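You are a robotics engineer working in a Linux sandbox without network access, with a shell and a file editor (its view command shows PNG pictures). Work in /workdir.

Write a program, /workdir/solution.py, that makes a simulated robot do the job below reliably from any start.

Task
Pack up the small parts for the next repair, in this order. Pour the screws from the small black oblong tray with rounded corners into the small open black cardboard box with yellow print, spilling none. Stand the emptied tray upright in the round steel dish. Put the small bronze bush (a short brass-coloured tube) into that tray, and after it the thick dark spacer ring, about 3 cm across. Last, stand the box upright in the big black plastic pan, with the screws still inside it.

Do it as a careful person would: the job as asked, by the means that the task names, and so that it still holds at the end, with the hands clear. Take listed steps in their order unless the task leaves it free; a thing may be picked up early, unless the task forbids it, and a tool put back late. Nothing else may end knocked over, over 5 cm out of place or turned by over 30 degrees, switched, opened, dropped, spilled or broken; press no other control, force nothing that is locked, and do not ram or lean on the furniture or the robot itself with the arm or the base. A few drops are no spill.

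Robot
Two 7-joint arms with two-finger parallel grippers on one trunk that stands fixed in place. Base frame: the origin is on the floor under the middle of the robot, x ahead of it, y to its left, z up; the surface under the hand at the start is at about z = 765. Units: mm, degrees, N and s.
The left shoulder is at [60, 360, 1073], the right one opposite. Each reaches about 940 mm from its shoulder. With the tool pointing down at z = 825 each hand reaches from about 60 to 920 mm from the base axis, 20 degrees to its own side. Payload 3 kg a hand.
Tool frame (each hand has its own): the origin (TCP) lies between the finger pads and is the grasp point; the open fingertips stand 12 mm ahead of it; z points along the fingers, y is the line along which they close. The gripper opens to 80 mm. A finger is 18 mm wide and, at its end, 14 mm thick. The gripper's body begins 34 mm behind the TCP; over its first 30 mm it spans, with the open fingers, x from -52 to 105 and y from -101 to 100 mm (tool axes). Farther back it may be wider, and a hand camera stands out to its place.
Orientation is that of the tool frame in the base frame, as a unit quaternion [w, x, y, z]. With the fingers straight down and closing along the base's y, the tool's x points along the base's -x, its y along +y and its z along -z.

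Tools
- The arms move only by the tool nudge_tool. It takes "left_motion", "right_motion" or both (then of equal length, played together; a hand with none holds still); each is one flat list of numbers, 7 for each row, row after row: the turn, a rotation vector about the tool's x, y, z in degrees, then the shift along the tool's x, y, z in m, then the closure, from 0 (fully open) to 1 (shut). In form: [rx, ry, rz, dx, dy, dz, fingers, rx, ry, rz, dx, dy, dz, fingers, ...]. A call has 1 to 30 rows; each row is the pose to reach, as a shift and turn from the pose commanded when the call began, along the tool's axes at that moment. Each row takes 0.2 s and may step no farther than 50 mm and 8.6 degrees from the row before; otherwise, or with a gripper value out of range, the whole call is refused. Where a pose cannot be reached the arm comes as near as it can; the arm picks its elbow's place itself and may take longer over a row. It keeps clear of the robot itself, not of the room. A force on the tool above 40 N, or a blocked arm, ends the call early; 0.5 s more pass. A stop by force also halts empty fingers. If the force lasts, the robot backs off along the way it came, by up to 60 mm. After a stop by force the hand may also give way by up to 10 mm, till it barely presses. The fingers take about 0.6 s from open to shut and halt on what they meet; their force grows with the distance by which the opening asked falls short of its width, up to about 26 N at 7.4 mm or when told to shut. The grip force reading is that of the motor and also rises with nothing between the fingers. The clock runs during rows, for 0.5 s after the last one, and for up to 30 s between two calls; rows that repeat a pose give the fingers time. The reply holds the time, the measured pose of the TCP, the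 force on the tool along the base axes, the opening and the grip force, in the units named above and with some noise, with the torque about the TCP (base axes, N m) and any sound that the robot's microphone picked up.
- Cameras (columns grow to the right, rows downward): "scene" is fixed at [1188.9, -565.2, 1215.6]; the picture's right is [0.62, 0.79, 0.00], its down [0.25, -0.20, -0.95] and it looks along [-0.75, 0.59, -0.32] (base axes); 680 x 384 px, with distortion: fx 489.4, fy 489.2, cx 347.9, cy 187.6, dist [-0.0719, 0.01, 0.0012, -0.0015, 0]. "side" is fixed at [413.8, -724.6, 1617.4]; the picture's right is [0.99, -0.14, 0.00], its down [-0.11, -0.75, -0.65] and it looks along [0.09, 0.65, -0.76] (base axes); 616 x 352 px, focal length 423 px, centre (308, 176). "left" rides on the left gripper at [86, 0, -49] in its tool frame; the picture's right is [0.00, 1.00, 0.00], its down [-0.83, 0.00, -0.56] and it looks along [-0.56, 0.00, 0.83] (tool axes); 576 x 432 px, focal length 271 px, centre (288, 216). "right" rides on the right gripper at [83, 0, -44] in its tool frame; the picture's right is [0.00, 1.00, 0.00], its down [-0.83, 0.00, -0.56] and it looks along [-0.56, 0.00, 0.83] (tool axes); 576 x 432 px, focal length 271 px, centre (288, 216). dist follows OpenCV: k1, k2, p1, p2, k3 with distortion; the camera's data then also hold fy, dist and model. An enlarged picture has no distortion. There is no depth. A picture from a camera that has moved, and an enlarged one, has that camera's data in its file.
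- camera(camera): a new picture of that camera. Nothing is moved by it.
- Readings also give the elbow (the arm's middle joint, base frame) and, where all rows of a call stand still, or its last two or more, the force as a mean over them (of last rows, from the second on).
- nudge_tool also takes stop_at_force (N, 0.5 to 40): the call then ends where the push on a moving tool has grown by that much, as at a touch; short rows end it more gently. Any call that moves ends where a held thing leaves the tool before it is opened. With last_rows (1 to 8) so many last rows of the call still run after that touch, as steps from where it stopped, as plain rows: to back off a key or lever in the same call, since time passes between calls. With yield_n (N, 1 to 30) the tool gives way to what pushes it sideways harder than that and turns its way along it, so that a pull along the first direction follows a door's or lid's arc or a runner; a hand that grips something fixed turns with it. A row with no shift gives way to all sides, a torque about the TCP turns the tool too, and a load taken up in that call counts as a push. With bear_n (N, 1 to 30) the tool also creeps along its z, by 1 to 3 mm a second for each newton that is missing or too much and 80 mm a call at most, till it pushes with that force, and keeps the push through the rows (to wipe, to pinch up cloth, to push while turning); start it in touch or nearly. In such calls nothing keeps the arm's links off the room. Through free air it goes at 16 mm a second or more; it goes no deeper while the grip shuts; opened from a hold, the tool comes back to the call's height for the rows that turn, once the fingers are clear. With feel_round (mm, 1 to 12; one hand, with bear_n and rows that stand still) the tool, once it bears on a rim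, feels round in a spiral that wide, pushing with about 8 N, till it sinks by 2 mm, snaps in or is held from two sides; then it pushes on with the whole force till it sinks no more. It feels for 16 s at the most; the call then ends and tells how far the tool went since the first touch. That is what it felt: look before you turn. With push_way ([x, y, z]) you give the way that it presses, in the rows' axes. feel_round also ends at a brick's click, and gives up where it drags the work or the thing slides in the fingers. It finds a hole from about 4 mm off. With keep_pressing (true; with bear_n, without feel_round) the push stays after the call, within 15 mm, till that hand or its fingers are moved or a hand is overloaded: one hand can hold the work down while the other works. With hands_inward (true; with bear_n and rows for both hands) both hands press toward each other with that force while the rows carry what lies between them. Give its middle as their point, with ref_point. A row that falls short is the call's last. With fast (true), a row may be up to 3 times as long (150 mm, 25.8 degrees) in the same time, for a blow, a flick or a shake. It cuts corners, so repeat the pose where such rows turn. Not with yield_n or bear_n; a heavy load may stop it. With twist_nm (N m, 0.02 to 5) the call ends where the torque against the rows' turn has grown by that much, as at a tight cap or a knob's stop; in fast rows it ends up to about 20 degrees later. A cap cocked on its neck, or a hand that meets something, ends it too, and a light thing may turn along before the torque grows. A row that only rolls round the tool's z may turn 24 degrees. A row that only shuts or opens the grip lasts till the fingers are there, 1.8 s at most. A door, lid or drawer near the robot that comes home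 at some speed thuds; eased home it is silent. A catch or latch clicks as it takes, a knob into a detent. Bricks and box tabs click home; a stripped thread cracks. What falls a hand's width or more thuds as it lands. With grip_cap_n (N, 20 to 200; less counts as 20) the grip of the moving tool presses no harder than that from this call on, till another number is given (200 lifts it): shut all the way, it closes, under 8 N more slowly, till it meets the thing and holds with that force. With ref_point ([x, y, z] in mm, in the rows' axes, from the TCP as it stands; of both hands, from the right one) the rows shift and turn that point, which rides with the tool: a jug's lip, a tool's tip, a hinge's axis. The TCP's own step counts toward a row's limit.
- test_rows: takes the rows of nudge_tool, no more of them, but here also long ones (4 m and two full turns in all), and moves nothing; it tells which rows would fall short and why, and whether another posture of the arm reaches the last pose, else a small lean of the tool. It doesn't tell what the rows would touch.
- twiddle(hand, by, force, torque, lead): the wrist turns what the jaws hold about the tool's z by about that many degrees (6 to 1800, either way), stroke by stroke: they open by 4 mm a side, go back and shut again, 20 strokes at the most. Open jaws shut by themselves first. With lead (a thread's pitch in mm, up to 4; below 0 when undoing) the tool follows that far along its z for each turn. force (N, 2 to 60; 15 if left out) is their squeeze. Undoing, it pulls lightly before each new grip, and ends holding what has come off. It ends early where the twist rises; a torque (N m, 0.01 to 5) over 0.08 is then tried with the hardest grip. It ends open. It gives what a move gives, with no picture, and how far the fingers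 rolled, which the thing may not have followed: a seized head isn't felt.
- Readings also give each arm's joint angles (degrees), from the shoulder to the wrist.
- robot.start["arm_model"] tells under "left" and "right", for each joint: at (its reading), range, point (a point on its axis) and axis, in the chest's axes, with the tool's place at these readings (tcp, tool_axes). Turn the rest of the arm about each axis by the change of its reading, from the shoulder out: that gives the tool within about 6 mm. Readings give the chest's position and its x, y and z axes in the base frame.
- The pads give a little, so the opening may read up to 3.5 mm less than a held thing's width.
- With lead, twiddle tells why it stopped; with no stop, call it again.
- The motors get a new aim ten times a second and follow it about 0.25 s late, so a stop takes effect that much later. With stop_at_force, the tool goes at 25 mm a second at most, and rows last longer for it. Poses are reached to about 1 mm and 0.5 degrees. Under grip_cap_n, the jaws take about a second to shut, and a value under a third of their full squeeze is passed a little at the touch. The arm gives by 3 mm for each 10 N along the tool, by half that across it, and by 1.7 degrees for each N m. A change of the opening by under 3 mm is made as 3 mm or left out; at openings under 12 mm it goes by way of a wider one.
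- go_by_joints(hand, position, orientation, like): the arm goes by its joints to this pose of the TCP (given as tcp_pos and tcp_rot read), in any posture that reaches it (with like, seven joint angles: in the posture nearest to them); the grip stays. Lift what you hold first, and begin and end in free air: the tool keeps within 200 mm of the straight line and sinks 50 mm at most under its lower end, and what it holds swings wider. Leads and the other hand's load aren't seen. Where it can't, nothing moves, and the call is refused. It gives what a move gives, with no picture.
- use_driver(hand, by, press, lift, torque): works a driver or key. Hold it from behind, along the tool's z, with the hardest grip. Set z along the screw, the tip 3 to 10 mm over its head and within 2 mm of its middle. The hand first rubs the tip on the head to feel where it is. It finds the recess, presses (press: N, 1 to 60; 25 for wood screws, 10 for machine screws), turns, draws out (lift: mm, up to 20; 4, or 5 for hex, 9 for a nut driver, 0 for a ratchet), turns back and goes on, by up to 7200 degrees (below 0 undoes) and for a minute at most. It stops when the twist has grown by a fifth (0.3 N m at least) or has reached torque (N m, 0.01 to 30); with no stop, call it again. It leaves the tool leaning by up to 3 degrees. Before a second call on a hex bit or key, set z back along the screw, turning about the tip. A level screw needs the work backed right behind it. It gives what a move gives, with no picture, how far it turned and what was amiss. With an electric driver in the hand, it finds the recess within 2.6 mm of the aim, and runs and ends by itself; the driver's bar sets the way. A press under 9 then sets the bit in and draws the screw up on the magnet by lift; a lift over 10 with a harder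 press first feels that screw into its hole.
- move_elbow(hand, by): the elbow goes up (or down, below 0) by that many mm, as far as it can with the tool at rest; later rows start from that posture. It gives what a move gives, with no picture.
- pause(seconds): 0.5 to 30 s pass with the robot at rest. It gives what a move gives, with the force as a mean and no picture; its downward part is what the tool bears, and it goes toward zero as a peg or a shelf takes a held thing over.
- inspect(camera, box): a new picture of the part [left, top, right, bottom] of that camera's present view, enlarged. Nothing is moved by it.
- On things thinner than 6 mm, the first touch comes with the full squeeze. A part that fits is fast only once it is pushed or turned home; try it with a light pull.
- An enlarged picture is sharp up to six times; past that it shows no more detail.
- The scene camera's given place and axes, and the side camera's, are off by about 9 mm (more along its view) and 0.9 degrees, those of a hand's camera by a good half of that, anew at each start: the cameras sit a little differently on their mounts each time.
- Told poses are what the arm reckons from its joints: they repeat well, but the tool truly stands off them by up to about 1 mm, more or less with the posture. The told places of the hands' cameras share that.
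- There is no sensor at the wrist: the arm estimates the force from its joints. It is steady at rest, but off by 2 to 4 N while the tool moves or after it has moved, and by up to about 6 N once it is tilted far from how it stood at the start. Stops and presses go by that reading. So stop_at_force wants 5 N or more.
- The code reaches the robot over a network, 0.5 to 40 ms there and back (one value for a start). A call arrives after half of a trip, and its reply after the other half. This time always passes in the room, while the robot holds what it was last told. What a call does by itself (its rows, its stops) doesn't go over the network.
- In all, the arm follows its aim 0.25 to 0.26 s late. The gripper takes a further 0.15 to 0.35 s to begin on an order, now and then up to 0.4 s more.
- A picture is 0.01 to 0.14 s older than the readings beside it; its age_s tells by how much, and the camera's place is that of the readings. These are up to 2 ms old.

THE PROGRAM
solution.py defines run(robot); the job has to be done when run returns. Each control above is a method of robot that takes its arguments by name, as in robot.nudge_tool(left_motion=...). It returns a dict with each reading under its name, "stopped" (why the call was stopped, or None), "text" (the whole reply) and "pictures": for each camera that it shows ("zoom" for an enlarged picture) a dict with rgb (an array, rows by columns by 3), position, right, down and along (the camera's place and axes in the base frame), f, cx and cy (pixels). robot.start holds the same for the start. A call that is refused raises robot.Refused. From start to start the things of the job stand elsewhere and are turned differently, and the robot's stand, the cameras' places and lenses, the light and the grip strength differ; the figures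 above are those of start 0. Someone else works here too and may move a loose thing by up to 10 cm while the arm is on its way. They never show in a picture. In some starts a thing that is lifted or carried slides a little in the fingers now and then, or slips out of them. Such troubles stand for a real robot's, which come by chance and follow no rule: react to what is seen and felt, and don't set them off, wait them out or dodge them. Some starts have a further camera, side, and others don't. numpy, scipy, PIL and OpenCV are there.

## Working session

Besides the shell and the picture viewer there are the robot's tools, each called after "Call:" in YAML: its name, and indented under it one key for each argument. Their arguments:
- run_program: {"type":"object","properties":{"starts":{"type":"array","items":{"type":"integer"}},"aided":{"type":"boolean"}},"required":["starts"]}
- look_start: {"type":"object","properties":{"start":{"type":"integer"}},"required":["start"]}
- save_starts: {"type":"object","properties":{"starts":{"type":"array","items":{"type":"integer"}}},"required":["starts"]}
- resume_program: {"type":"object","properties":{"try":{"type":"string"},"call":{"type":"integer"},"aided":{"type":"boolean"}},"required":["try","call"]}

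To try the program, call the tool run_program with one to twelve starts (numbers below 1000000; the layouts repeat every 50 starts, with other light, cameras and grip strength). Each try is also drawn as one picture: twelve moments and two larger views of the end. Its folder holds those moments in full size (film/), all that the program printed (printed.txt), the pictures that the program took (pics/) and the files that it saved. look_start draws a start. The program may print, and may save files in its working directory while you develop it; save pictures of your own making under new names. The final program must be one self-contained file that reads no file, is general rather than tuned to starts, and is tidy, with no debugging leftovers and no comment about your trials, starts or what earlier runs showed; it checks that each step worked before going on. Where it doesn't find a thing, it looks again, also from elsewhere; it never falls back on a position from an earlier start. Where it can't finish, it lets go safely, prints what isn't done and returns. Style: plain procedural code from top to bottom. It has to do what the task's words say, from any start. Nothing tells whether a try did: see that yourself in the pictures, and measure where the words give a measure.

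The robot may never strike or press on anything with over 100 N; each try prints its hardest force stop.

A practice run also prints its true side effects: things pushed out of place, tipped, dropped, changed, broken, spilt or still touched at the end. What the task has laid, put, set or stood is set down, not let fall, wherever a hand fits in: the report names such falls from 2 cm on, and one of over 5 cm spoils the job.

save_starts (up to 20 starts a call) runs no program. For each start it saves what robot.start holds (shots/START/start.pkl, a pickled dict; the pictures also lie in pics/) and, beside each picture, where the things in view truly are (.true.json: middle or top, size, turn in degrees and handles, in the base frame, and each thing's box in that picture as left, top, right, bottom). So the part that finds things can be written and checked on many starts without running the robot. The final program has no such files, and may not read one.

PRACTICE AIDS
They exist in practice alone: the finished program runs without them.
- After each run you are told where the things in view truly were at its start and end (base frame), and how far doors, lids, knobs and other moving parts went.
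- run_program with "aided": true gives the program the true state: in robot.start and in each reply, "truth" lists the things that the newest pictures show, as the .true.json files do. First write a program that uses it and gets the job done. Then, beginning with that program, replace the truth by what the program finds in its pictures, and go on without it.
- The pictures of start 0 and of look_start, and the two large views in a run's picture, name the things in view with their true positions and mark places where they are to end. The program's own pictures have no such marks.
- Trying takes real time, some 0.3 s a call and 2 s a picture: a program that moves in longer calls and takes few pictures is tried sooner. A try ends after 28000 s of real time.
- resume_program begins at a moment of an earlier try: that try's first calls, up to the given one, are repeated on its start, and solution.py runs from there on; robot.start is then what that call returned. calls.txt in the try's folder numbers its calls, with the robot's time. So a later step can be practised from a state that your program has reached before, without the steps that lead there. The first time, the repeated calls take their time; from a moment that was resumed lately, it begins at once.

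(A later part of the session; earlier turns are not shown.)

View /tmp/b.png

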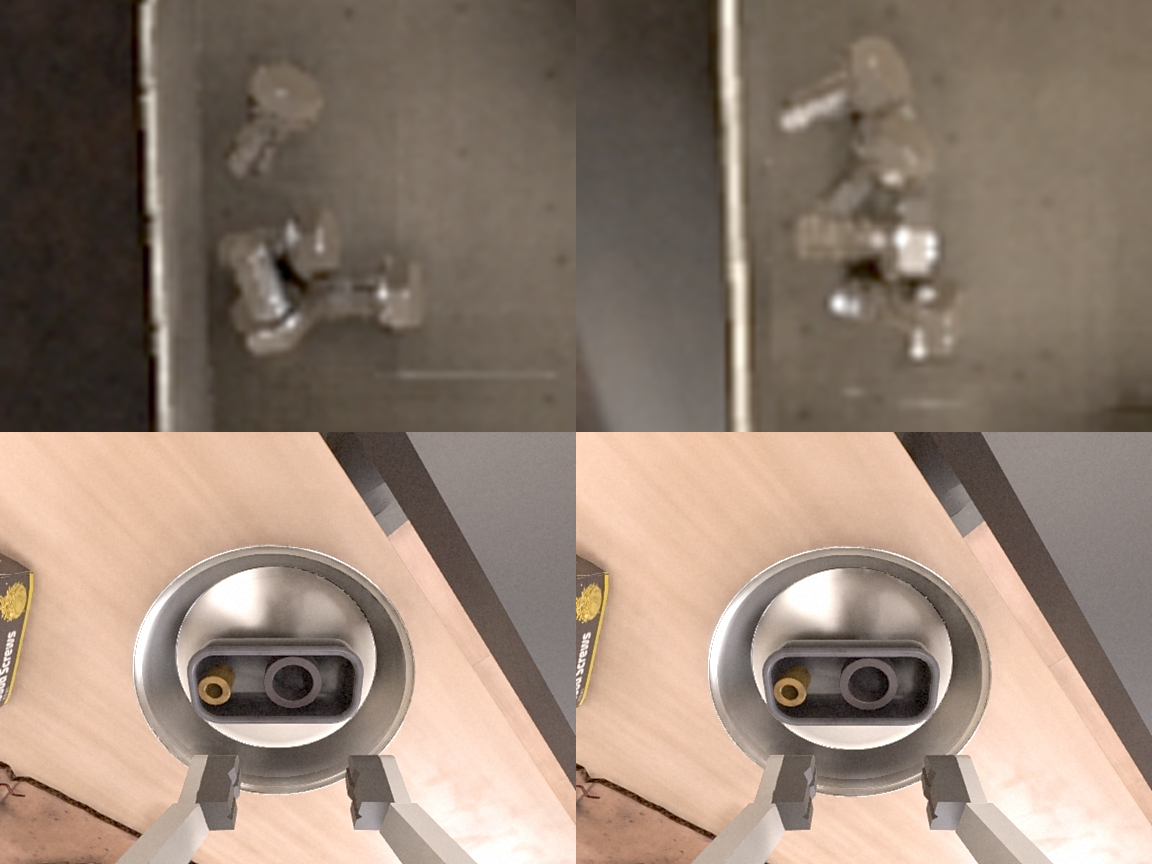

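Call:
run_program:
  starts: [136,137,138,139,140,141,142]

```text
start 136: the program ran to its end; ended at 279 s after 156 calls; force stops 0; side effects: none; picture: runs/027_start136/film.png
truly, at the start (base frame, mm): screw tray middle [900.0, 74.0, 776.0], turned -28.0 degrees; box of wood screws middle [442.0, -128.0, 786.0], turned -65.0 degrees; screw middle [888.0, 72.0, 772.0], turned -4.0 degrees; screw middle [924.0, 59.0, 772.0], turned 46.0 degrees; steel parts dish middle [373.0, 156.0, 781.0], turned 36.0 degrees; bronze bush middle [341.0, -44.0, 769.0], turned 122.0 degrees; spacer ring middle [474.0, 385.0, 766.0], turned 4.0 degrees; drain pan middle [395.0, -352.0, 789.0], turned -53.0 degrees; compressor shaft middle [626.0, 304.0, 878.0], turned to -0.0 degrees (shut 0.0, open 360.0); compressor middle [630.0, 311.0, 820.0], turned -90.0 degrees; cold chisel middle [679.0, 233.0, 770.0], turned 1.0 degrees; socket wrench middle [584.0, 200.0, 768.0], turned 4.0 degrees; hook pick middle [647.0, 169.0, 769.0], turned -32.0 degrees; 8 mm spanner middle [711.0, 174.0, 767.0], turned 147.0 degrees; short socket middle [765.0, 211.0, 776.0], turned 5.0 degrees; wire scrap middle [595.0, 84.0, 766.0], turned -82.0 degrees
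truly, at the end (base frame, mm): screw tray middle [373.0, 157.0, 785.0], turned 60.0 degrees; box of wood screws middle [397.0, -354.0, 790.0], turned 127.0 degrees; screw middle [381.0, -373.0, 770.0], turned -148.0 degrees; screw middle [397.0, -357.0, 770.0], turned 161.0 degrees; screw middle [421.0, -366.0, 770.0], turned 5.0 degrees; screw middle [377.0, -362.0, 770.0], turned -173.0 degrees; steel parts dish middle [373.0, 156.0, 781.0], turned 36.0 degrees; bronze bush middle [390.0, 187.0, 787.0], turned 174.0 degrees; spacer ring middle [370.0, 149.0, 784.0], turned -26.0 degrees; drain pan middle [395.0, -352.0, 789.0], turned -53.0 degrees
truly, parts that move: compressor shaft turns from 0 (shut) to 360 (open) degrees: -0 at the start, -0 to -0 on the way, -0 at the end; puller left jaw turns from -8 (shut) to 30 (open) degrees: -0 at the start, -0 to 0.1 on the way, 0.1 at the end; puller tip slides from -50 (shut) to 20 (open) mm: -0 at the start, -0 to -0 on the way, 0 at the end; long nose pliers handle turns from 0 (shut) to 32 (open) degrees: 0 at the start, 0 to 0 on the way, 0 at the end; pulley bearing turns from 0 (shut) to 360 (open) degrees: -0 at the start, -0 to -0 on the way, -0 at the end; puller right jaw turns from -8 (shut) to 30 (open) degrees: -0 at the start, -0 to -0 on the way, -0 at the end; puller screw turns from 0 (shut) to 360 (open) degrees: -0 at the start, -0 to -0 on the way, 0 at the end; straight circlip pliers handle turns from 0 (shut) to 32 (open) degrees: 0 at the start, 0 to 0 on the way, 0 at the end
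The job is done.

start 137: the program ran to its end; ended at 310 s after 176 calls; force stops 0; side effects: none; picture: runs/027_start137/film.png
truly, at the start (base frame, mm): screw tray middle [850.0, 24.0, 776.0], turned -28.0 degrees; box of wood screws middle [438.0, -161.0, 786.0], turned -86.0 degrees; steel parts dish middle [349.0, 57.0, 781.0], turned 65.0 degrees; bronze bush middle [301.0, -164.0, 769.0], turned 102.0 degrees; spacer ring middle [332.0, 347.0, 766.0], turned 136.0 degrees; drain pan middle [318.0, -410.0, 789.0], turned 70.0 degrees; compressor shaft middle [576.0, 254.0, 878.0], turned to -0.0 degrees (shut 0.0, open 360.0); compressor middle [580.0, 261.0, 820.0], turned -90.0 degrees; hook pick middle [597.0, 119.0, 769.0], turned -32.0 degrees; cold chisel middle [629.0, 184.0, 770.0], turned 1.0 degrees; 8 mm spanner middle [661.0, 124.0, 767.0], turned 147.0 degrees; short socket middle [715.0, 161.0, 776.0], turned 5.0 degrees; socket wrench middle [534.0, 150.0, 768.0], turned 4.0 degrees; wire scrap middle [545.0, 34.0, 766.0], turned -82.0 degrees; extension bar middle [614.0, -6.0, 770.0], turned -164.0 degrees; circlip middle [752.0, 153.0, 766.0], turned -150.0 degrees
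truly, at the end (base frame, mm): screw tray middle [350.0, 56.0, 785.0], turned -20.0 degrees; box of wood screws middle [318.0, -412.0, 790.0], turned 85.0 degrees; screw middle [292.0, -426.0, 770.0], turned 75.0 degrees; screw middle [326.0, -397.0, 774.0], turned -156.0 degrees; screw middle [294.0, -404.0, 770.0], turned -158.0 degrees; screw middle [300.0, -411.0, 774.0], turned -153.0 degrees; steel parts dish middle [349.0, 57.0, 781.0], turned 65.0 degrees; bronze bush middle [381.0, 43.0, 787.0], turned 126.0 degrees; spacer ring middle [342.0, 61.0, 784.0], turned -154.0 degrees; drain pan middle [318.0, -410.0, 789.0], turned 70.0 degrees
truly, parts that move: compressor shaft turns from 0 (shut) to 360 (open) degrees: -0 at the start, -0 to -0 on the way, -0 at the end; puller left jaw turns from -8 (shut) to 30 (open) degrees: -0 at the start, -0 to -0 on the way, 0 at the end; straight circlip pliers handle turns from 0 (shut) to 32 (open) degrees: 0 at the start, 0 to 0 on the way, 0 at the end; long nose pliers handle turns from 0 (shut) to 32 (open) degrees: 0 at the start, 0 to 0 on the way, 0 at the end; puller tip slides from -50 (shut) to 20 (open) mm: -0 at the start, -0 to -0 on the way, -0 at the end; puller right jaw turns from -8 (shut) to 30 (open) degrees: -0 at the start, -0 to -0 on the way, 0 at the end; puller screw turns from 0 (shut) to 360 (open) degrees: -0 at the start, -0 to -0 on the way, -0 at the end; second case latch turns from 0 (shut) to 100 (open) degrees: -0 at the start, -0 to -0 on the way, -0 at the end
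The job is done.

start 138: the program ran to its end; ended at 273 s after 152 calls; force stops 0; side effects: none; picture: runs/027_start138/film.png
truly, at the start (base frame, mm): screw tray middle [900.0, 24.0, 776.0], turned -28.0 degrees; box of wood screws middle [507.0, -70.0, 786.0], turned 2.0 degrees; steel parts dish middle [390.0, 139.0, 781.0], turned -95.0 degrees; bronze bush middle [318.0, -21.0, 769.0], turned -103.0 degrees; spacer ring middle [268.0, 156.0, 766.0], turned 96.0 degrees; drain pan middle [359.0, -479.0, 789.0], turned 8.0 degrees; compressor shaft middle [626.0, 254.0, 878.0], turned to -0.0 degrees (shut 0.0, open 360.0); compressor middle [630.0, 261.0, 820.0], turned -90.0 degrees; socket wrench middle [584.0, 150.0, 768.0], turned 4.0 degrees; hook pick middle [647.0, 119.0, 769.0], turned -32.0 degrees; cold chisel middle [679.0, 183.0, 770.0], turned 1.0 degrees; 8 mm spanner middle [711.0, 124.0, 767.0], turned 147.0 degrees; short socket middle [765.0, 161.0, 776.0], turned 5.0 degrees; extension bar middle [664.0, -6.0, 770.0], turned -164.0 degrees; screwdriver middle [720.0, -151.0, 778.0], turned 17.0 degrees; deep socket middle [692.0, -45.0, 773.0], turned -129.0 degrees
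truly, at the end (base frame, mm): screw tray middle [390.0, 137.0, 785.0], turned 121.0 degrees; box of wood screws middle [358.0, -480.0, 790.0], turned 8.0 degrees; screw middle [359.0, -455.0, 770.0], turned 104.0 degrees; screw middle [345.0, -459.0, 770.0], turned -172.0 degrees; screw middle [364.0, -476.0, 774.0], turned -148.0 degrees; screw middle [391.0, -451.0, 770.0], turned 147.0 degrees; steel parts dish middle [390.0, 139.0, 781.0], turned -95.0 degrees; bronze bush middle [409.0, 108.0, 787.0], turned -93.0 degrees; spacer ring middle [385.0, 144.0, 784.0], turned 107.0 degrees; drain pan middle [359.0, -479.0, 789.0], turned 8.0 degrees
truly, parts that move: compressor shaft turns from 0 (shut) to 360 (open) degrees: -0 at the start, -0 to -0 on the way, -0 at the end; puller left jaw turns from -8 (shut) to 30 (open) degrees: -0 at the start, -0 to -0 on the way, -0 at the end; long nose pliers handle turns from 0 (shut) to 32 (open) degrees: 0 at the start, 0 to 0 on the way, 0 at the end; puller tip slides from -50 (shut) to 20 (open) mm: -0 at the start, -0 to -0 on the way, -0 at the end; puller right jaw turns from -8 (shut) to 30 (open) degrees: -0 at the start, -0 to -0 on the way, -0 at the end; puller screw turns from 0 (shut) to 360 (open) degrees: -0 at the start, -0 to -0 on the way, -0 at the end; straight circlip pliers handle turns from 0 (shut) to 32 (open) degrees: 0 at the start, 0 to 0 on the way, 0 at the end; second case latch turns from 0 (shut) to 100 (open) degrees: -0 at the start, -0 to -0 on the way, -0 at the end
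The job is done.

start 139: the program ran to its end; ended at 250 s after 149 calls; force stops 0; side effects: none; picture: runs/027_start139/film.png
truly, at the start (base frame, mm): screw tray middle [850.0, 24.0, 776.0], turned -28.0 degrees; box of wood screws middle [405.0, -82.0, 786.0], turned 1.0 degrees; screw middle [838.0, 22.0, 772.0], turned -4.0 degrees; screw middle [874.0, 9.0, 772.0], turned 46.0 degrees; steel parts dish middle [298.0, 113.0, 781.0], turned 98.0 degrees; bronze bush middle [337.0, -1.0, 769.0], turned 113.0 degrees; spacer ring middle [273.0, 301.0, 766.0], turned 132.0 degrees; drain pan middle [305.0, -450.0, 789.0], turned 40.0 degrees; compressor shaft middle [576.0, 254.0, 878.0], turned to -0.0 degrees (shut 0.0, open 360.0); compressor middle [580.0, 261.0, 820.0], turned -90.0 degrees; screwdriver middle [670.0, -151.0, 778.0], turned 17.0 degrees; socket wrench middle [534.0, 150.0, 768.0], turned 4.0 degrees; cold chisel middle [629.0, 183.0, 770.0], turned 1.0 degrees; long nose pliers handle middle [682.0, -178.0, 770.0], turned to 0.0 degrees (shut 0.0, open 32.0); long nose pliers middle [695.0, -191.0, 770.0], turned 14.0 degrees; hook pick middle [597.0, 119.0, 769.0], turned -32.0 degrees
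truly, at the end (base frame, mm): screw tray middle [296.0, 113.0, 785.0], turned -21.0 degrees; box of wood screws middle [323.0, -436.0, 790.0], turned 40.0 degrees; steel parts dish middle [298.0, 113.0, 781.0], turned 98.0 degrees; bronze bush middle [329.0, 101.0, 787.0], turned 102.0 degrees; spacer ring middle [288.0, 117.0, 784.0], turned -178.0 degrees; drain pan middle [305.0, -450.0, 789.0], turned 40.0 degrees
truly, parts that move: compressor shaft turns from 0 (shut) to 360 (open) degrees: -0 at the start, -0 to -0 on the way, -0 at the end; long nose pliers handle turns from 0 (shut) to 32 (open) degrees: 0 at the start, 0 to 0 on the way, 0 at the end; puller left jaw turns from -8 (shut) to 30 (open) degrees: -0 at the start, -0 to -0 on the way, -0 at the end; straight circlip pliers handle turns from 0 (shut) to 32 (open) degrees: 0 at the start, 0 to 0 on the way, 0 at the end; puller tip slides from -50 (shut) to 20 (open) mm: -0 at the start, -0 to -0 on the way, -0 at the end; puller right jaw turns from -8 (shut) to 30 (open) degrees: -0 at the start, -0.1 to -0 on the way, -0.1 at the end; puller screw turns from 0 (shut) to 360 (open) degrees: -0 at the start, -0 to -0 on the way, -0 at the end
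The job is done.

start 140: the program ran to its end; ended at 274 s after 153 calls; force stops 0; side effects: none; picture: runs/027_start140/film.png
truly, at the start (base frame, mm): screw tray middle [900.0, 174.0, 776.0], turned -28.0 degrees; box of wood screws middle [419.0, -38.0, 786.0], turned 177.0 degrees; screw middle [908.0, 180.0, 772.0], turned 146.0 degrees; steel parts dish middle [460.0, 169.0, 781.0], turned 5.0 degrees; bronze bush middle [268.0, 70.0, 769.0], turned 33.0 degrees; spacer ring middle [288.0, 521.0, 766.0], turned 116.0 degrees; drain pan middle [351.0, -318.0, 789.0], turned 97.0 degrees; compressor shaft middle [626.0, 404.0, 878.0], turned to -0.0 degrees (shut 0.0, open 360.0); compressor middle [630.0, 411.0, 820.0], turned -90.0 degrees; socket wrench middle [584.0, 300.0, 768.0], turned 4.0 degrees; cold chisel middle [679.0, 333.0, 770.0], turned 1.0 degrees; hook pick middle [647.0, 269.0, 769.0], turned -32.0 degrees; 8 mm spanner middle [711.0, 274.0, 767.0], turned 147.0 degrees; extension bar middle [664.0, 144.0, 770.0], turned -164.0 degrees; short socket middle [765.0, 311.0, 776.0], turned 5.0 degrees
truly, at the end (base frame, mm): screw tray middle [462.0, 168.0, 785.0], turned 101.0 degrees; box of wood screws middle [350.0, -315.0, 790.0], turned 97.0 degrees; screw middle [374.0, -318.0, 770.0], turned 139.0 degrees; screw middle [378.0, -303.0, 771.0], turned 94.0 degrees; screw middle [359.0, -293.0, 770.0], turned 35.0 degrees; screw middle [362.0, -333.0, 770.0], turned 6.0 degrees; steel parts dish middle [460.0, 169.0, 781.0], turned 5.0 degrees; bronze bush middle [468.0, 135.0, 787.0], turned -22.0 degrees; spacer ring middle [460.0, 178.0, 784.0], turned 87.0 degrees; drain pan middle [351.0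, -318.0, 789.0], turned 97.0 degrees
truly, parts that move: compressor shaft turns from 0 (shut) to 360 (open) degrees: -0 at the start, -0 to -0 on the way, -0 at the end; puller tip slides from -50 (shut) to 20 (open) mm: -0 at the start, -0 to -0 on the way, -0 at the end; puller right jaw turns from -8 (shut) to 30 (open) degrees: -0 at the start, -0 to -0 on the way, -0 at the end; puller left jaw turns from -8 (shut) to 30 (open) degrees: -0 at the start, -0 to -0 on the way, -0 at the end; puller screw turns from 0 (shut) to 360 (open) degrees: -0 at the start, -0 to -0 on the way, -0 at the end; long nose pliers handle turns from 0 (shut) to 32 (open) degrees: 0 at the start, 0 to 0 on the way, 0 at the end; pulley bearing turns from 0 (shut) to 360 (open) degrees: -0 at the start, -0 to -0 on the way, -0 at the end; straight circlip pliers handle turns from 0 (shut) to 32 (open) degrees: 0 at the start, 0 to 0 on the way, 0 at the end
The job is done.

start 141: the program ran to its end; ended at 439 s after 336 calls; force stops 0; side effects: none; picture: runs/027_start141/film.png
truly, at the start (base frame, mm): screw tray middle [850.0, 74.0, 776.0], turned -28.0 degrees; box of wood screws middle [386.0, -159.0, 786.0], turned -160.0 degrees; screw middle [838.0, 72.0, 772.0], turned -4.0 degrees; steel parts dish middle [419.0, 6.0, 781.0], turned -86.0 degrees; bronze bush middle [307.0, -76.0, 769.0], turned 41.0 degrees; spacer ring middle [301.0, 305.0, 766.0], turned 2.0 degrees; drain pan middle [377.0, -358.0, 789.0], turned 90.0 degrees; compressor shaft middle [576.0, 304.0, 878.0], turned to -0.0 degrees (shut 0.0, open 360.0); compressor middle [580.0, 311.0, 820.0], turned -90.0 degrees; cold chisel middle [629.0, 234.0, 770.0],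 turned 1.0 degrees; short socket middle [715.0, 211.0, 776.0], turned 5.0 degrees; 8 mm spanner middle [661.0, 174.0, 767.0], turned 147.0 degrees; hook pick middle [597.0, 169.0, 769.0], turned -32.0 degrees; socket wrench middle [534.0, 200.0, 768.0], turned 4.0 degrees; circlip middle [752.0, 203.0, 766.0], turned -150.0 degrees; clutch plate middle [744.0, 337.0, 775.0], turned -80.0 degrees
truly, at the end (base frame, mm): screw tray middle [420.0, 6.0, 785.0], turned 39.0 degrees; box of wood screws middle [376.0, -355.0, 790.0], turned -90.0 degrees; screw middle [403.0, -344.0, 774.0], turned 45.0 degrees; screw middle [401.0, -366.0, 770.0], turned 47.0 degrees; screw middle [384.0, -337.0, 770.0], turned -9.0 degrees; screw middle [400.0, -353.0, 770.0], turned 2.0 degrees; steel parts dish middle [419.0, 6.0, 781.0], turned -86.0 degrees; bronze bush middle [447.0, 27.0, 787.0], turned 166.0 degrees; spacer ring middle [413.0, -1.0, 784.0], turned -29.0 degrees; drain pan middle [377.0, -358.0, 789.0], turned 91.0 degrees
truly, parts that move: compressor shaft turns from 0 (shut) to 360 (open) degrees: -0 at the start, -0 to -0 on the way, -0 at the end; puller left jaw turns from -8 (shut) to 30 (open) degrees: -0 at the start, -0 to 0.4 on the way, 0.4 at the end; puller tip slides from -50 (shut) to 20 (open) mm: -0 at the start, -0 to -0 on the way, -0 at the end; puller screw turns from 0 (shut) to 360 (open) degrees: -0 at the start, -0 to -0 on the way, -0 at the end; long nose pliers handle turns from 0 (shut) to 32 (open) degrees: 0 at the start, 0 to 0 on the way, 0 at the end; puller right jaw turns from -8 (shut) to 30 (open) degrees: -0 at the start, -0 to 0.5 on the way, 0.5 at the end; pulley bearing turns from 0 (shut) to 360 (open) degrees: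 -0 at the start, -0 to -0 on the way, -0 at the end; straight circlip pliers handle turns from 0 (shut) to 32 (open) degrees: 0 at the start, 0 to 0 on the way, 0 at the end
Trouble: the pan is not where it was.
Trouble: the pan is not where it was.
Trouble: the pan is not where it was.
Trouble: the pan is not where it was.
Trouble: the pan is not where it was.
The job is done.

start 142: the program ran to its end; ended at 294 s after 173 calls; force stops 0; side effects: none; picture: runs/027_start142/film.png
truly, at the start (base frame, mm): screw tray middle [900.0, 74.0, 776.0], turned -28.0 degrees; box of wood screws middle [398.0, -224.0, 786.0], turned -118.0 degrees; screw middle [875.0, 92.0, 772.0], turned 76.0 degrees; screw middle [888.0, 72.0, 772.0], turned -4.0 degrees; screw middle [908.0, 80.0, 772.0], turned 146.0 degrees; screw middle [924.0, 59.0, 772.0], turned 46.0 degrees; steel parts dish middle [384.0, 172.0, 781.0], turned 86.0 degrees; bronze bush middle [481.0, -118.0, 769.0], turned 147.0 degrees; spacer ring middle [409.0, 313.0, 766.0], turned 66.0 degrees; drain pan middle [345.0, -431.0, 789.0], turned 11.0 degrees; compressor shaft middle [626.0, 304.0, 878.0], turned to -0.0 degrees (shut 0.0, open 360.0); socket wrench middle [584.0, 200.0, 768.0], turned 4.0 degrees; compressor middle [630.0, 311.0, 820.0], turned -90.0 degrees; hook pick middle [647.0, 169.0, 769.0], turned -32.0 degrees; cold chisel middle [679.0, 234.0, 770.0], turned 1.0 degrees; 8 mm spanner middle [711.0, 174.0, 767.0], turned 147.0 degrees
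truly, at the end (base frame, mm): screw tray middle [386.0, 169.0, 785.0], turned 120.0 degrees; box of wood screws middle [365.0, -427.0, 790.0], turned -169.0 degrees; screw middle [346.0, -411.0, 770.0], turned 53.0 degrees; screw middle [370.0, -408.0, 770.0], turned 178.0 degrees; steel parts dish middle [384.0, 172.0, 781.0], turned 86.0 degrees; bronze bush middle [369.0, 200.0, 787.0], turned 176.0 degrees; spacer ring middle [392.0, 162.0, 784.0], turned -4.0 degrees; drain pan middle [345.0, -431.0, 789.0], turned 11.0 degrees
truly, parts that move: compressor shaft turns from 0 (shut) to 360 (open) degrees: -0 at the start, -0 to -0 on the way, -0 at the end; puller left jaw turns from -8 (shut) to 30 (open) degrees: -0 at the start, -0 to 0.2 on the way, 0.2 at the end; long nose pliers handle turns from 0 (shut) to 32 (open) degrees: 0 at the start, 0 to 0 on the way, 0 at the end; puller right jaw turns from -8 (shut) to 30 (open) degrees: -0 at the start, -0 to 0.1 on the way, 0.1 at the end; puller tip slides from -50 (shut) to 20 (open) mm: -0 at the start, -0 to -0 on the way, 0 at the end; puller screw turns from 0 (shut) to 360 (open) degrees: -0 at the start, -0 to -0 on the way, 0 at the end
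The job is done.
```

```bash
cd /workdir && wc -l src/*.py solution.py && cat src/40_job.py
```

```text
   154 src/10_head.py
   225 src/20_arm.py
   281 src/30_see.py
   218 src/35_find.py
   440 src/40_job.py
    53 src/aid.py
    58 src/cheat.py
    56 src/dbg.py
    23 src/exp1.py
    71 src/exp2.py
   112 src/mech.py
  1318 solution.py
  3009 total


# ---------------------------------------------------------------- picking and putting

def grasps(name):
    """The ways to take a thing: a cost, the thing's pose turned to suit and the tool's pose on it.

    A small part that stands close to a wall may also be taken off its middle.
    """
    thing, others = world['things'][name], rims(name)
    if name == 'tray':
        turns, tools = (0, 180), [frame((-34, 21.5 * wall, 28), 180 * UP) @ downward(-37) for wall in (1, -1)]
    else:
        turns, height = ((0, 180), 41) if name == 'box' else (range(0, 360, 20), 16.5)
        tools = [frame(height * UP) @ downward(-lean) for lean in (25, 12, 0)]
    cramped = name in PARTS and gaps(thing[None, :3, 3], others)[0] < 35
    half = GRIPS[name][0] / 2
    fingers = [(0, sign * (half + out), z) for sign in (1, -1) for out, z in ((7, 3), (15, -20))]
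    for turn, (rank, tool), aside in product(turns, enumerate(tools), (0, 5, -5) if cramped else [0]):
        pose, grasp = thing @ frame(turn=turn * UP), frame((aside, 0, 0)) @ tool
        tight = max(0, 22 - gaps(apply(pose @ grasp, fingers), others).min())
        yield 8 * rank + 4 * tight + abs(aside), pose, grasp


def hover(pose):
    return raised(pose, 62)


def plan_carry(side, angles, goals, *handled):
    """The cost of the cheapest way to a goal, that way and the goal: a cost, the poses from there on and a label."""
    start, best = linkage(side, angles)[2], (np.inf, None, None)
    for goal in goals:
        extra, poses, _ = goal
        for way in routes(start, poses[0], CARRYING) if extra < best[0] else ():
            cost, there = rehearse(side, angles, way, *handled)
            if extra + cost < best[0]:
                cost += extra + rehearse(side, there, poses[1:], *handled)[0]
                best = min(best, (cost, way, goal), key=lambda entry: entry[0])
    return best


def plan_onward(goals_for):
    """The cheapest way on with the held thing that the robot confirms, and its goal's label; None if there is none."""
    held = world['held']
    while True:
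        _, way, goal = plan_carry(held['side'], reading(held['side'], 'joint angles'), goals_for(held), held['name'])
        if way is None:
            return None
        if in_reach(held['side'], way + goal[1][1:]):
            return way, goal[2]
        shun(held['side'], way[-1], 100)


def plan_pick(name, goals_for=None):
    """The cheapest hand and grasp, counting the way on to the goals that goals_for gives for them."""
    options = []
    for extra, pose, grasp in grasps(name):
        for side in MIRROR:
            angles = posture(side, at_height(pose @ grasp, FLYING))
            if angles is not None:
                cost, angles = rehearse(side, angles, [pose @ grasp, hover(pose @ grasp)], name)
                options.append({'cost': cost + extra, 'side': side, 'pose': pose, 'grasp': grasp, 'angles': angles})
    best = {'cost': np.inf}
    for option in sorted(options, key=lambda option: option['cost']):
        if option['cost'] < best['cost']:
            if goals_for:
                option['cost'] += plan_carry(option['side'], option['angles'], goals_for(option), name)[0]
            best = min(best, option, key=lambda option: option['cost'])
    return best


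def pick(name, plan):
    if plan['cost'] == np.inf:
        miss(name)
        raise Trouble(f'there is no way to take the {name}')
    side, grasp, (opening, width) = plan['side'], plan['grasp'], GRIPS[name]
    world['things'][name] = plan['pose']
    make_way(side)
    set_fingers(side, opening)
    for _ in range(4):
        fly(side, hover(world['things'][name] @ grasp))
        off = confirm(side, name)
        if off > 25:
            raise Trouble(f'the {name} has been moved')
        if off < 6:
            break
    goal = world['things'][name] @ grasp
    move(side, [hover(goal), raised(goal, 36)], 15)
    if (locate(name, look(side)) or 0) > 6:
        raise Trouble(f'the {name} has been moved')
    goal = world['things'][name] @ grasp
    move(side, [raised(goal, 32)])
    short = feel(side, goal)
    if short > {'bush': 9, 'ring': 4}.get(name, 2.5) or abs(set_fingers(side, 0) - width) > 1.5 + width / 8:
        set_fingers(side, opening)
        shun(side, goal, 15)
        miss(name)
        raise Trouble(f'the fingers did not close on the {name}')
    world['held'] = {'side': side, 'name': name, 'grasp': raised(grasp, short), 'awry': False}
    move(side, [raised(goal, short + 12)], 6)
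    move(side, [hover(goal)], 15)


def carry(target, goals_for):
    """Carry the held thing over the target, wherever that is by then; give the chosen goal's label."""
    side, settled = world['held']['side'], target is None
    for _ in range(5):
        plan = plan_onward(goals_for)
        if plan is None:
            raise Trouble(f"there is no way to carry the {world['held']['name']} on")
        way, label = plan
        move(side, way, 25, 6)
        check_load()
        off = 0 if settled else locate(target, look(side))
        if off is None:
            settled = look_past_load(target) < 6
        elif off < 10:
            return label
    raise Trouble(f'the {target} does not stay in place')


def look_past_load(target):
    """Step aside with the held thing till the target shows; tell how far that was off."""
    side, name = world['held']['side'], world['held']['name']
    start, outward = tcp(side), np.copysign(1, inv(world['held']['grasp'])[1, 3])
    for back, aside, height in ((0, 80, 50), (110, 0, 120), (60, 130, 120), (60, -130, 120)):
        pose = frame(rot(yaw_of(start) * UP) @ (back, aside * outward, height)) @ start
        if rehearse(side, reading(side, 'joint angles'), [pose], name)[0] < np.inf:
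            try_move(side, [pose], 25)
            check_load()
            off = locate(target, look(side))
            if off is not None:
                return off
    miss(target)
    raise Trouble(f'the {target} is not where it was')


def placing(target, places):
    """Goals for standing a thing at one of the places, each a cost and a pose in the target's frame."""
    def goals_for(hold):
        base = world['things'][target] if target else np.eye(4)
        over = {'tray': 48, 'dish': 55, 'pan': 85, None: 40}[target]
        return [(cost, [raised(base @ place @ hold['grasp'], over), base @ place @ hold['grasp']], place)
                for cost, place in places]
    return goals_for


def put(target, places):
    """Stand the held thing at one of the places and let go; tell which hand it was."""
    held = world['held']
    side, name = held['side'], held['name']
    place = carry(target, placing(target, places))
    pose = world['things'][target] @ place if target else place
    for aside in (0, 3.5, -3.5):
        goal = pose @ frame((aside, 0, 0)) @ held['grasp']
        move(side, [at_height(goal, tcp(side)[2, 3]), raised(goal, 30)], 15)
        short = feel(side, raised(goal, -8)) - 8
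        check_load()
        if -6.5 < short < (29 if name == 'box' else 12):
            break
        move(side, [raised(tcp(side), 12)], 6)
    else:
        shun(side, goal, 15)
        raise Trouble(f'the {name} did not come to stand where it should')
    set_fingers(side, float(reading(side, 'opening')) + {'tray': 10, 'box': 14}.get(name, 6))
    world['held'] = None
    remember(name, pose)
    move(side, [raised(tcp(side), 26)], 8)
    move(side, [raised(tcp(side), 45)], 20)
    confirm(side, name)
    return side


def confirm(side, name):
    """Check in a picture that the thing is still near where it is thought to be; tell how far it is off."""
    off = locate(name, look(side))
    if off is None:
        miss(name)
        raise Trouble(f'the {name} is not where it should be')
    return off


def free_places(name, near):
    """Poses on the bare table with room for the thing and the fingers, those nearest to a point first."""
    clutter, spots = other_clutter(name), grid((240, -400), (600, 450), 20, TABLE).reshape(-1, 3)
    half, others = np.maximum(np.array(RIMS[name][:2]) / 2, 28), rims(name)
    for spot in sorted(spots, key=lambda spot: norm(spot - near)):
        close = clutter[norm(clutter - spot, axis=1) < 100]
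        for yaw in range(0, 180, 20) if not any(covers(other, frame(spot)) for other in FLOORS) else ():
            pose = upright(spot, yaw)
            if all((np.abs(apply(inv(pose), points)[:, :2]) > half + margin).any(axis=1).all()
                   for points, margin in ((close, 17), (others, (25, 45)))):
                yield pose


def handy_places(name):
    """Free places that both hands reach."""
    poses = islice(free_places(name, (410, 0, TABLE)), 0, 120, 7)
    return [(0, pose @ frame(turn=turn * UP)) for pose in poses for turn in (0, 180)]


def set_down():
    put(None, handy_places(world['held']['name']))


def set_aside(name):
    """Take the thing up and stand it on a free place."""
    pick(name, plan_pick(name, placing(None, handy_places(name))))
    set_down()


def bring_home(name, places):
    """Stand the thing in its container, by way of a stop on the table where no one grasp will do."""
    goals_for = placing(HOMES[name], places)
    if world['held'] and (world['held']['name'] != name or not plan_onward(goals_for)):
        set_down()
    if not world['held']:
        plan = plan_pick(name, goals_for)
        if plan['cost'] == np.inf:
            set_aside(name)
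            plan = plan_pick(name, goals_for)
        pick(name, plan)
    return put(HOMES[name], places)


# ---------------------------------------------------------------- pouring

def pouring(box, turn, grasp, angles):
    """The tool's poses that tip the tray by these angles, its far lip over the middle of the box."""
    poses = []
    for angle in angles:
        height = RIMS['box'][3] + 14 + np.interp(angle, (0, 30, 90), (35, 25, 0))
        lip = upright(box[:3, 3] + height * UP, yaw_of(box) + turn) @ frame((-6, 0, 0), (0, angle, 0))
        poses.append(lip @ frame((-45, 0, -22)) @ grasp)
    return poses


def pour_goals(hold, box=None):
    """Goals for pouring across the box, or nearly so."""
    box = world['things']['box'] if box is None else box
    return [(abs(skew) / 2, pouring(box, across + skew, hold['grasp'], np.linspace(0, TIPPED, 7)), across + skew)
            for skew in (0, -12, 12, -24, 24) for across in (90, 270)]


def box_places(hold, limit):
    """Free places of the box, near where it is, at which the pour would cost less than the limit."""
    side, places = hold['side'], []
    for box in free_places('box', world['things']['box'][:3, 3]):
        x, y, _ = box[:3, 3] - shoulder(side)
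        for goal in pour_goals(hold, box)[:2]:
            swing = wrap(yaw_of(box) + goal[2] - np.degrees(np.arctan2(y, x))) * MIRROR[side]
            if 470 < np.hypot(x, y) < 640 and 55 < swing < 150:
                places.append((hold['cost'] + plan_carry(side, hold['angles'], [goal], 'tray', 'box')[0], box))
        if sum(cost < limit for cost, _ in places) >= 12 or len(places) >= (60 if limit < np.inf else 300):
            break
    places.sort(key=lambda entry: entry[0])
    return [(cost, box @ frame(turn=turn * UP)) for cost, box in places[:4] if cost < limit for turn in (0, 180)]


def take_tray():
    """Take up the tray for the pour; where the box stands badly for it, stand the box elsewhere first."""
    plan, bare = plan_pick('tray', pour_goals), plan_pick('tray')
    if bare['cost'] + 55 < plan['cost']:
        places = box_places(bare, plan['cost'] - 30)
        shift = plan_pick('box', placing(None, places))
        if shift['cost'] < np.inf:
            pick('box', shift)
            put(None, places)
            plan = plan_pick('tray', pour_goals)
    pick('tray', plan)


def tip(turn, angle, pace):
    """Tip the held tray over the box from where it is to that angle; False if it does not get there."""
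    side, grasp = world['held']['side'], world['held']['grasp']
    angles = np.linspace(tilt_of(tcp(side) @ inv(grasp)), angle, 7)[1:]
    there = try_move(side, pouring(world['things']['box'], turn, grasp, angles), 15, pace)
    check_load()
    return there


def pour():
    if world['held'] and (world['held']['name'] != 'tray' or not plan_onward(pour_goals)):
        set_down()
    if not world['held']:
        take_tray()
    side, turn = world['held']['side'], carry('box', pour_goals)
    start = tcp(side)
    for most in (TIPPED, TIPPED + 12):
        tip(turn, 22, 3)
        off = locate('box', look(side))
        if off is None or off > 15:
            shun(side, start, 15)
            raise Trouble('the box is no longer under the tray')
        if tip(turn, 95, 3.5):
            tip(turn, most, 1.5)
        tip(turn, 35, 7)
        if not screws_left(look(side)):
            world['poured'] = True
            return
    shun(side, start)
    raise Trouble('there are screws left in the tray')


# ---------------------------------------------------------------- the other steps

def strays():
    """The parts that have fallen onto the dish's floor beside the tray."""
    things = world['things']
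    return [name for name in PARTS if covers('dish', things[name], -12) and not covers('tray', things[name])
            and abs(things[name][2, 3] - things['dish'][2, 3] - FLOORS['dish']) < 8]


def clear_dish():
    """Take a fallen part out of the dish; the tray has to make room for that first."""
    if world['held']:
        set_down()
    else:
        set_aside('tray' if at_home('tray') else strays()[0])


def stand_tray():
    bring_home('tray', [(0, upright(FLOORS['dish'] * UP, turn)) for turn in range(0, 360, 20)])


def put_bush():
    bring_home('bush', [(0, upright((15 * end, 0, FLOORS['tray']), turn)) for end in (1, -1) for turn in (90, 270)])


def along_tray(name):
    return (inv(world['things']['tray']) @ world['things'][name])[0, 3]


def shove_bush():
    """With shut fingers, slide the bush to the tray's end so that the ring has room."""
    tray, best = world['things']['tray'], (np.inf, None, None)
    for side, turn, lean in product(MIRROR, (90, 270), (25, 12)):
        tool = upright(19.5 * UP, turn) @ downward(-lean)
        angles = posture(side, at_height(tray @ tool, FLYING))
        if angles is not None:
            cost = rehearse(side, angles, [tray @ tool], 'bush', 'tray')[0] + apart(tcp(side), tray) / 50 - lean / 3
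            best = min(best, (cost, side, tool), key=lambda entry: entry[0])
    _, side, tool = best
    if side is None:
        raise Trouble('there is no way to reach into the tray')
    make_way(side)
    set_fingers(side, 0)
    fly(side, raised(tray @ tool, 72))
    confirm(side, 'bush')
    tray, along = world['things']['tray'], along_tray('bush')
    end = np.copysign(1, along)
    start, finish = (tray @ frame((x * end, 0, 0)) @ tool for x in (max(abs(along) - 32, -25), 12.5))
    move(side, [raised(start, 50), raised(start, 26)], 15)
    if feel(side, start) < 2.5:
        feel(side, finish)
    move(side, [frame(tray[:3, :3] @ (-5 * end, 0, 0)) @ tcp(side)], 5)
    move(side, [raised(tcp(side), 72)], 12)
    confirm(side, 'bush')


def put_ring():
    if abs(along_tray('bush')) < 31:
        if world['held']:
            set_down()
        shove_bush()
    x = -np.copysign(9.5, along_tray('bush'))
    confirm(bring_home('ring', [(0, upright((x, 0, FLOORS['tray']), turn)) for turn in (90, 270)]), 'bush')


def stand_box():
    bring_home('box', [(abs(skew) / 3 + abs(x) / 2, upright((x, 0, FLOORS['pan']), turn + skew))
                       for x, skew in ((0, 0), (0, -15), (0, 15), (-22, 0), (22, 0)) for turn in (0, 180)])


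def recover():
    """After a trouble: get clear of the things and look for whatever has gone astray."""
    if world['held'] and not holding():
        miss(world['held']['name'], tcp(world['held']['side'])[:3, 3])
        world['held'] = None
    for side in MIRROR:
        if tcp(side)[2, 3] < CARRYING - 5:
            try_move(side, [at_height(tcp(side), CARRYING)], 15)
    for name, spot in list(world['lost'].items()):
        find(name, spot)
        del world['lost'][name]
    if world['held'] and world['held']['awry']:
        set_down()


def let_go():
    """Stand the held thing on a free place; failing that, lower it till it touches and open the fingers."""
    side, name = world['held']['side'], world['held']['name']
    try:
        set_down()
    except Trouble:
        if holding():
            feel(side, at_height(tcp(side), TABLE + 15))
            set_fingers(side, GRIPS[name][0])
            try_move(side, [raised(tcp(side), 70)], 10)


def not_done():
    """The steps that are still to do, in their order."""
    steps = [('find the things', survey, bool(world['first'])),
             ('pour the screws into the box', pour, world['poured']),
             ('take the fallen parts out of the dish', clear_dish, not world['poured'] or not strays()),
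             ('stand the tray in the dish', stand_tray, at_home('tray')),
             ('put the bush into the tray', put_bush, at_home('bush')),
             ('put the ring into the tray', put_ring, at_home('ring')),
             ('stand the box in the pan', stand_box, at_home('box'))]
    return [(task, step) for task, step, done in steps if not done]


def run(robot):
    world.update(robot=robot, readings=robot.start, things={}, first={}, lost={}, wood={}, held=None, poured=False,
                 closure={side: 0.0 for side in MIRROR}, failed={side: [] for side in MIRROR},
                 mount={side: np.eye(4) for side in MIRROR})
    in_a_row = 0
    for _ in range(30):
        try:
            if in_a_row:
                recover()
            if not not_done():
                break
            not_done()[0][1]()
            in_a_row = 0
        except Trouble as trouble:
            print(f'Trouble: {trouble}.')
            in_a_row += 1
            if in_a_row == 10:
                break
    try:
        if holding():
            let_go()
        world['held'] = None
        make_way()
    except Trouble as trouble:
        print(f'The hands are not clear: {trouble}.')
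    left = [task for task, _ in not_done()] + [f'find the {name} again' for name in world['lost']]
    print('Not done: ' + '; '.join(left) + '.' if left else 'The job is done.')
```

```bash
cd /workdir && cat src/35_find.py; ls runs/027_start141/pics | grep png | tr '\n' ' '
```

```text
def covers(name, pose, margin=0):
    """Whether the pose lies within the outline of the named thing, widened by the margin."""
    length, width, corner = RIMS[name][:3]
    offset = np.abs((inv(world['things'][name]) @ pose)[:2, 3]) - (length / 2 - corner, width / 2 - corner)
    return bool(norm(np.maximum(offset, 0)) < corner + margin)


def looks_like(name, views, pose):
    """Whether the tones suit the thing; inside a container only the hues tell."""
    found, (least, most) = tones(name, views, pose), TONES[name]
    inside = any(covers(other, pose) for other in FLOORS if other != name and other in world['things'])
    return not ((found < least) | (found > most))[2 * inside:].any()


def recognise(name, views, low, high, feet, guess=None):
    """The thing's pose between low and high, standing at one of the heights feet; None if in doubt.

    One view fixes only the place and the turn; several give the height and the tilt too.
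    A thing that is not where it is guessed to be has to show more clearly.
    """
    oblong, loose = RIMS[name][0] > RIMS[name][1], len(views) > 1 and len(feet) > 1
    found = sorted((entry for foot in feet for entry in search_rim(name, views, low, high, foot)),
                   key=lambda entry: -entry[0])
    starts = list(islice(((score, pose) for score, pose in found if score > .14 and looks_like(name, views, pose)), 3))
    best, result = 0, None
    for rough, start in starts + [(0, guess)] * (guess is not None):
        score, pose = fit_rim(name, views, start, (2, 2, 4 * loose, 5 * loose, 5 * loose, 2 * oblong))
        score, shown = max(score, (score + rough) / 2), visible(name, views, pose)
        if guess is not None and apart(pose, guess) < 8:
            sure = score > .2
        elif looks_like(name, views, pose):
            sure = score > (.26 if oblong else .2) + 1.5 * max(0, .55 - shown)
        else:
            continue
        if score * np.sqrt(shown) > best:
            best, result = score * np.sqrt(shown), pose if sure else None
    return result


def at_home(name):
    """Whether the thing, as last seen, stands in the container that it is to end in."""
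    things, home = world['things'], HOMES.get(name)
    if name not in things or home not in things or (world['held'] and world['held']['name'] == name):
        return False
    within = inv(things[home]) @ things[name]
    return bool(np.all(np.abs(within[:2, 3]) < LEEWAY[home]) and abs(within[2, 3] - FLOORS[home]) < 7
                and tilt_of(within) < 8)


def remember(name, pose):
    """Keep the thing's pose, turned as much like its last one as its shape allows; its load goes along."""
    things = world['things']
    if name in things:
        turn = wrap(yaw_of(things[name]) - yaw_of(pose))
        pose = pose @ frame(turn=UP * (turn if RIMS[name][0] == RIMS[name][1] else 180 * round(turn / 180)))
        for load in [load for load, home in HOMES.items() if home == name and at_home(load)]:
            remember(load, pose @ inv(things[name]) @ things[load])
    things[name] = pose
    return pose


def camera_at(place, heading, lean):
    """The tool's pose that puts its camera at the place."""
    return upright(place, heading) @ downward(lean) @ frame(-CAMERA_ON_TOOL)


def look_over_bench(shift=0):
    views = []
    for side in free_hands():
        make_way(side)
        for x, y, height, heading, lean in LOOKOUTS:
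            place = (x + shift, (y - shift) * MIRROR[side], TABLE + height - shift)
            try:
                fly(side, camera_at(place, heading * MIRROR[side], lean))
            except Trouble:
                continue
            views.append(snap(side, 9))
    return views


def look_round(spot):
    """Up to three views of the spot from different directions."""
    views = []
    for side in sorted(free_hands(), key=lambda side: abs(norm((spot - shoulder(side))[:2]) - 550)):
        x, y, _ = spot - shoulder(side)
        for swing, lean in ((0, -15), (75, -12), (-75, -12), (40, 0), (-40, 0), (0, 15), (35, 20), (-35, 20)):
            heading = np.degrees(np.arctan2(y, x)) + swing
            sight = (upright(spot, heading) @ downward(lean + 34))[:3, 2]
            pose = camera_at(spot - 290 * sight, heading, lean)
            pose = at_height(pose, max(pose[2, 3], FLYING))
            if len(views) < 3 and posture(side, pose) is not None:
                try:
                    make_way(side)
                    fly(side, pose)
                except Trouble:
                    continue
                views.append(snap(side))
    return views


def survey():
    """Calibrate the hand cameras, map the bench and find the six things."""
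    views = look_over_bench()
    calibrate(views)
    map_tall_things(views, map_clutter(views))
    for name in RIMS:
        pose = recognise(name, views, *BENCH, [MAT if name == 'tray' else TABLE])
        if pose is not None:
            remember(name, pose)
    for name in RIMS:
        if name not in world['things']:
            find(name)
    world['first'] = dict(world['things'])


def find(name, spot=None):
    """Look for a thing afresh: round the spot where it was last, then over the whole bench."""
    feet = [TABLE, TABLE + 8, TABLE + 16, TABLE + 28, TABLE + 42, TABLE + 54]
    pose = None
    if spot is not None:
        spot = np.r_[spot[:2], TABLE + 15]
        views, low, high = look_round(spot), spot[:2] - 130, spot[:2] + 130
        pose = recognise(name, views, low, high, feet)
        if pose is None and name in PARTS and 'tray' in world['things']:
            pose = seen_in_tray(name, views)
        if pose is None and name == 'bush':
            pose = fallen_bush(views, low, high, feet[:3])
    if pose is None:
        views = look_over_bench(35)
        pose = recognise(name, views, *BENCH, [MAT if name == 'tray' else TABLE])
        if pose is None and name == 'bush':
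            pose = fallen_bush(views, *BENCH, [TABLE])
    if pose is None:
        raise Trouble(f'the {name} is nowhere to be seen')
    if tilt_of(pose) < 4:
        pose = upright((*pose[:2, 3], max(pose[2, 3], TABLE)), yaw_of(pose))
    return remember(name, pose)


def fallen_bush(views, low, high, feet):
    """The bush by its colour alone, however it lies; the box's print and the tools have that colour too."""
    tools = other_clutter(*RIMS) if world['first'] else np.zeros((0, 3))
    found = [(score, pose) for foot in feet for score, pose in search_brass(views, low, high, foot)
             if score > .12 and not ('box' in world['things'] and covers('box', pose, 25))
             and (norm((tools - pose[:3, 3])[:, :2], axis=1) < 15).sum() < 8]
    return max(found, key=lambda entry: entry[0], default=(0, None))[1]


def other_clutter(*names):
    """The clutter on the bench without the named things as they stood at first."""
    clutter = world['clutter']
    for name in names:
        clutter = clutter[norm(clutter - world['first'][name][:3, 3], axis=1) > np.hypot(*RIMS[name][:2]) / 2 + 25]
    return clutter


def seen_in_tray(name, views):
    """The pose of the bush or the ring on the tray's floor, or None."""
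    tray = world['things']['tray']
    low, high, floor = tray[:2, 3] - 42, tray[:2, 3] + 42, [tray[2, 3] + FLOORS['tray']]
    pose = recognise(name, views, low, high, floor)
    if pose is None and name == 'bush':
        pose = fallen_bush(views, low, high, floor)
    return pose if pose is not None and covers('tray', pose, -8) else None


def look(side):
    """A view from the hand as it stands, which also shows how the tray sits in its fingers."""
    view, held = snap(side), world['held']
    if held and held['side'] == side:
        name, pose = held['name'], tcp(side) @ inv(held['grasp'])
        if name == 'tray':
            for spread in ((9, .7, 7, 1, 15, 1), (2.5, .7, 2.5, 1, 6, 1)):
                score, pose = fit_rim(name, [view], pose, spread, tcp(side))
            held['awry'] = score < .18
            if held['awry']:
                raise Trouble('the tray is not in the fingers as it should be')
            held['grasp'] = inv(pose) @ tcp(side)
        length, width, corner, height, _ = RIMS[name]
        rim, normals = outline(length + 5, width + 5, corner, 8)
        foot = rim + 8 * normals * (name == 'box') - 8 * UP * (name != 'tray')
        hide(view, apply(pose, np.r_[rim + height * UP, foot]))
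    return view


def locate(name, view):
    """Bring the thing's pose up to date from a view; tell how far it was off, or None if it is not seen."""
    before = world['things'][name]
    if at_home(name):
        locate(HOMES[name], view)
    guess = world['things'][name]
    low, high = guess[:2, 3] - 125, guess[:2, 3] + 125
    if at_home(name) and HOMES[name] == 'tray':
        pose = seen_in_tray(name, [view])
    else:
        pose = recognise(name, [view], low, high, [guess[2, 3]], guess)
        if pose is None and name == 'bush':
            pose = fallen_bush([view], low, high, [guess[2, 3]])
    if pose is None:
        return None
    corners = rim_of(name)[0]
    return norm(apply(remember(name, pose), corners) - apply(before, corners), axis=1).mean()


def miss(name, spot=None):
    """Note that the thing has to be looked for, round the spot or where it was last."""
    world['lost'][name] = world['things'][name][:3, 3] if spot is None else spot


def screws_left(view):
    """Whether something sharp-cornered lies toward the far end of the held tray."""
    tray = tcp(world['held']['side']) @ inv(world['held']['grasp'])
    grey = np.log(cv2.GaussianBlur(np.float32(view['rgb']).mean(axis=2), (0, 0), 1) + 25)
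    cells = grid((-15, -15), (38, 16), 1, 6)
    floor = norm(np.maximum(np.abs(cells[..., :2]) - (28, 5), 0), axis=2) < 10
    return sample(cv2.cornerMinEigenVal(grey, 7), project(view, apply(tray, cells)))[floor].max() > .02
000_left.png 000_right.png 000_scene.png 000_side.png 003_left.png 006_left.png 008_left.png 010_left.png 013_left.png 015_left.png 017_left.png 020_left.png 022_left.png 026_right.png 028_right.png 030_right.png 032_right.png 035_right.png 037_right.png 039_right.png 042_right.png 044_right.png 049_right.png 051_right.png 069_right.png 077_left.png 079_left.png 090_left.png 092_left.png 100_left.png 104_left.png 112_left.png 118_left.png 120_left.png 131_left.png 139_left.png 142_left.png 149_left.png 156_right.png 158_right.png 167_right.png 175_right.png 176_right.png 183_left.png 185_left.png 194_left.png 205_right.png 207_right.png 210_right.png 212_right.png 214_right.png 216_right.png 221_right.png 223_right.png 228_left.png 239_right.png 241_right.png 243_right.png 245_right.png 247_right.png 250_right.png 255_right.png 257_right.png 261_left.png 273_right.png 275_right.png 277_right.png 279_right.png 281_right.png 283_right.png 288_right.png 290_right.png 295_left.png 306_right.png 308_right.png 310_right.png 312_right.png 314_right.png 316_right.png 322_right.png 324_right.png 328_left.png 339_right.png 341_right.png 343_right.png 345_right.png 347_right.png 350_right.png 355_right.png 357_right.png 361_left.png 369_left.png 
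```

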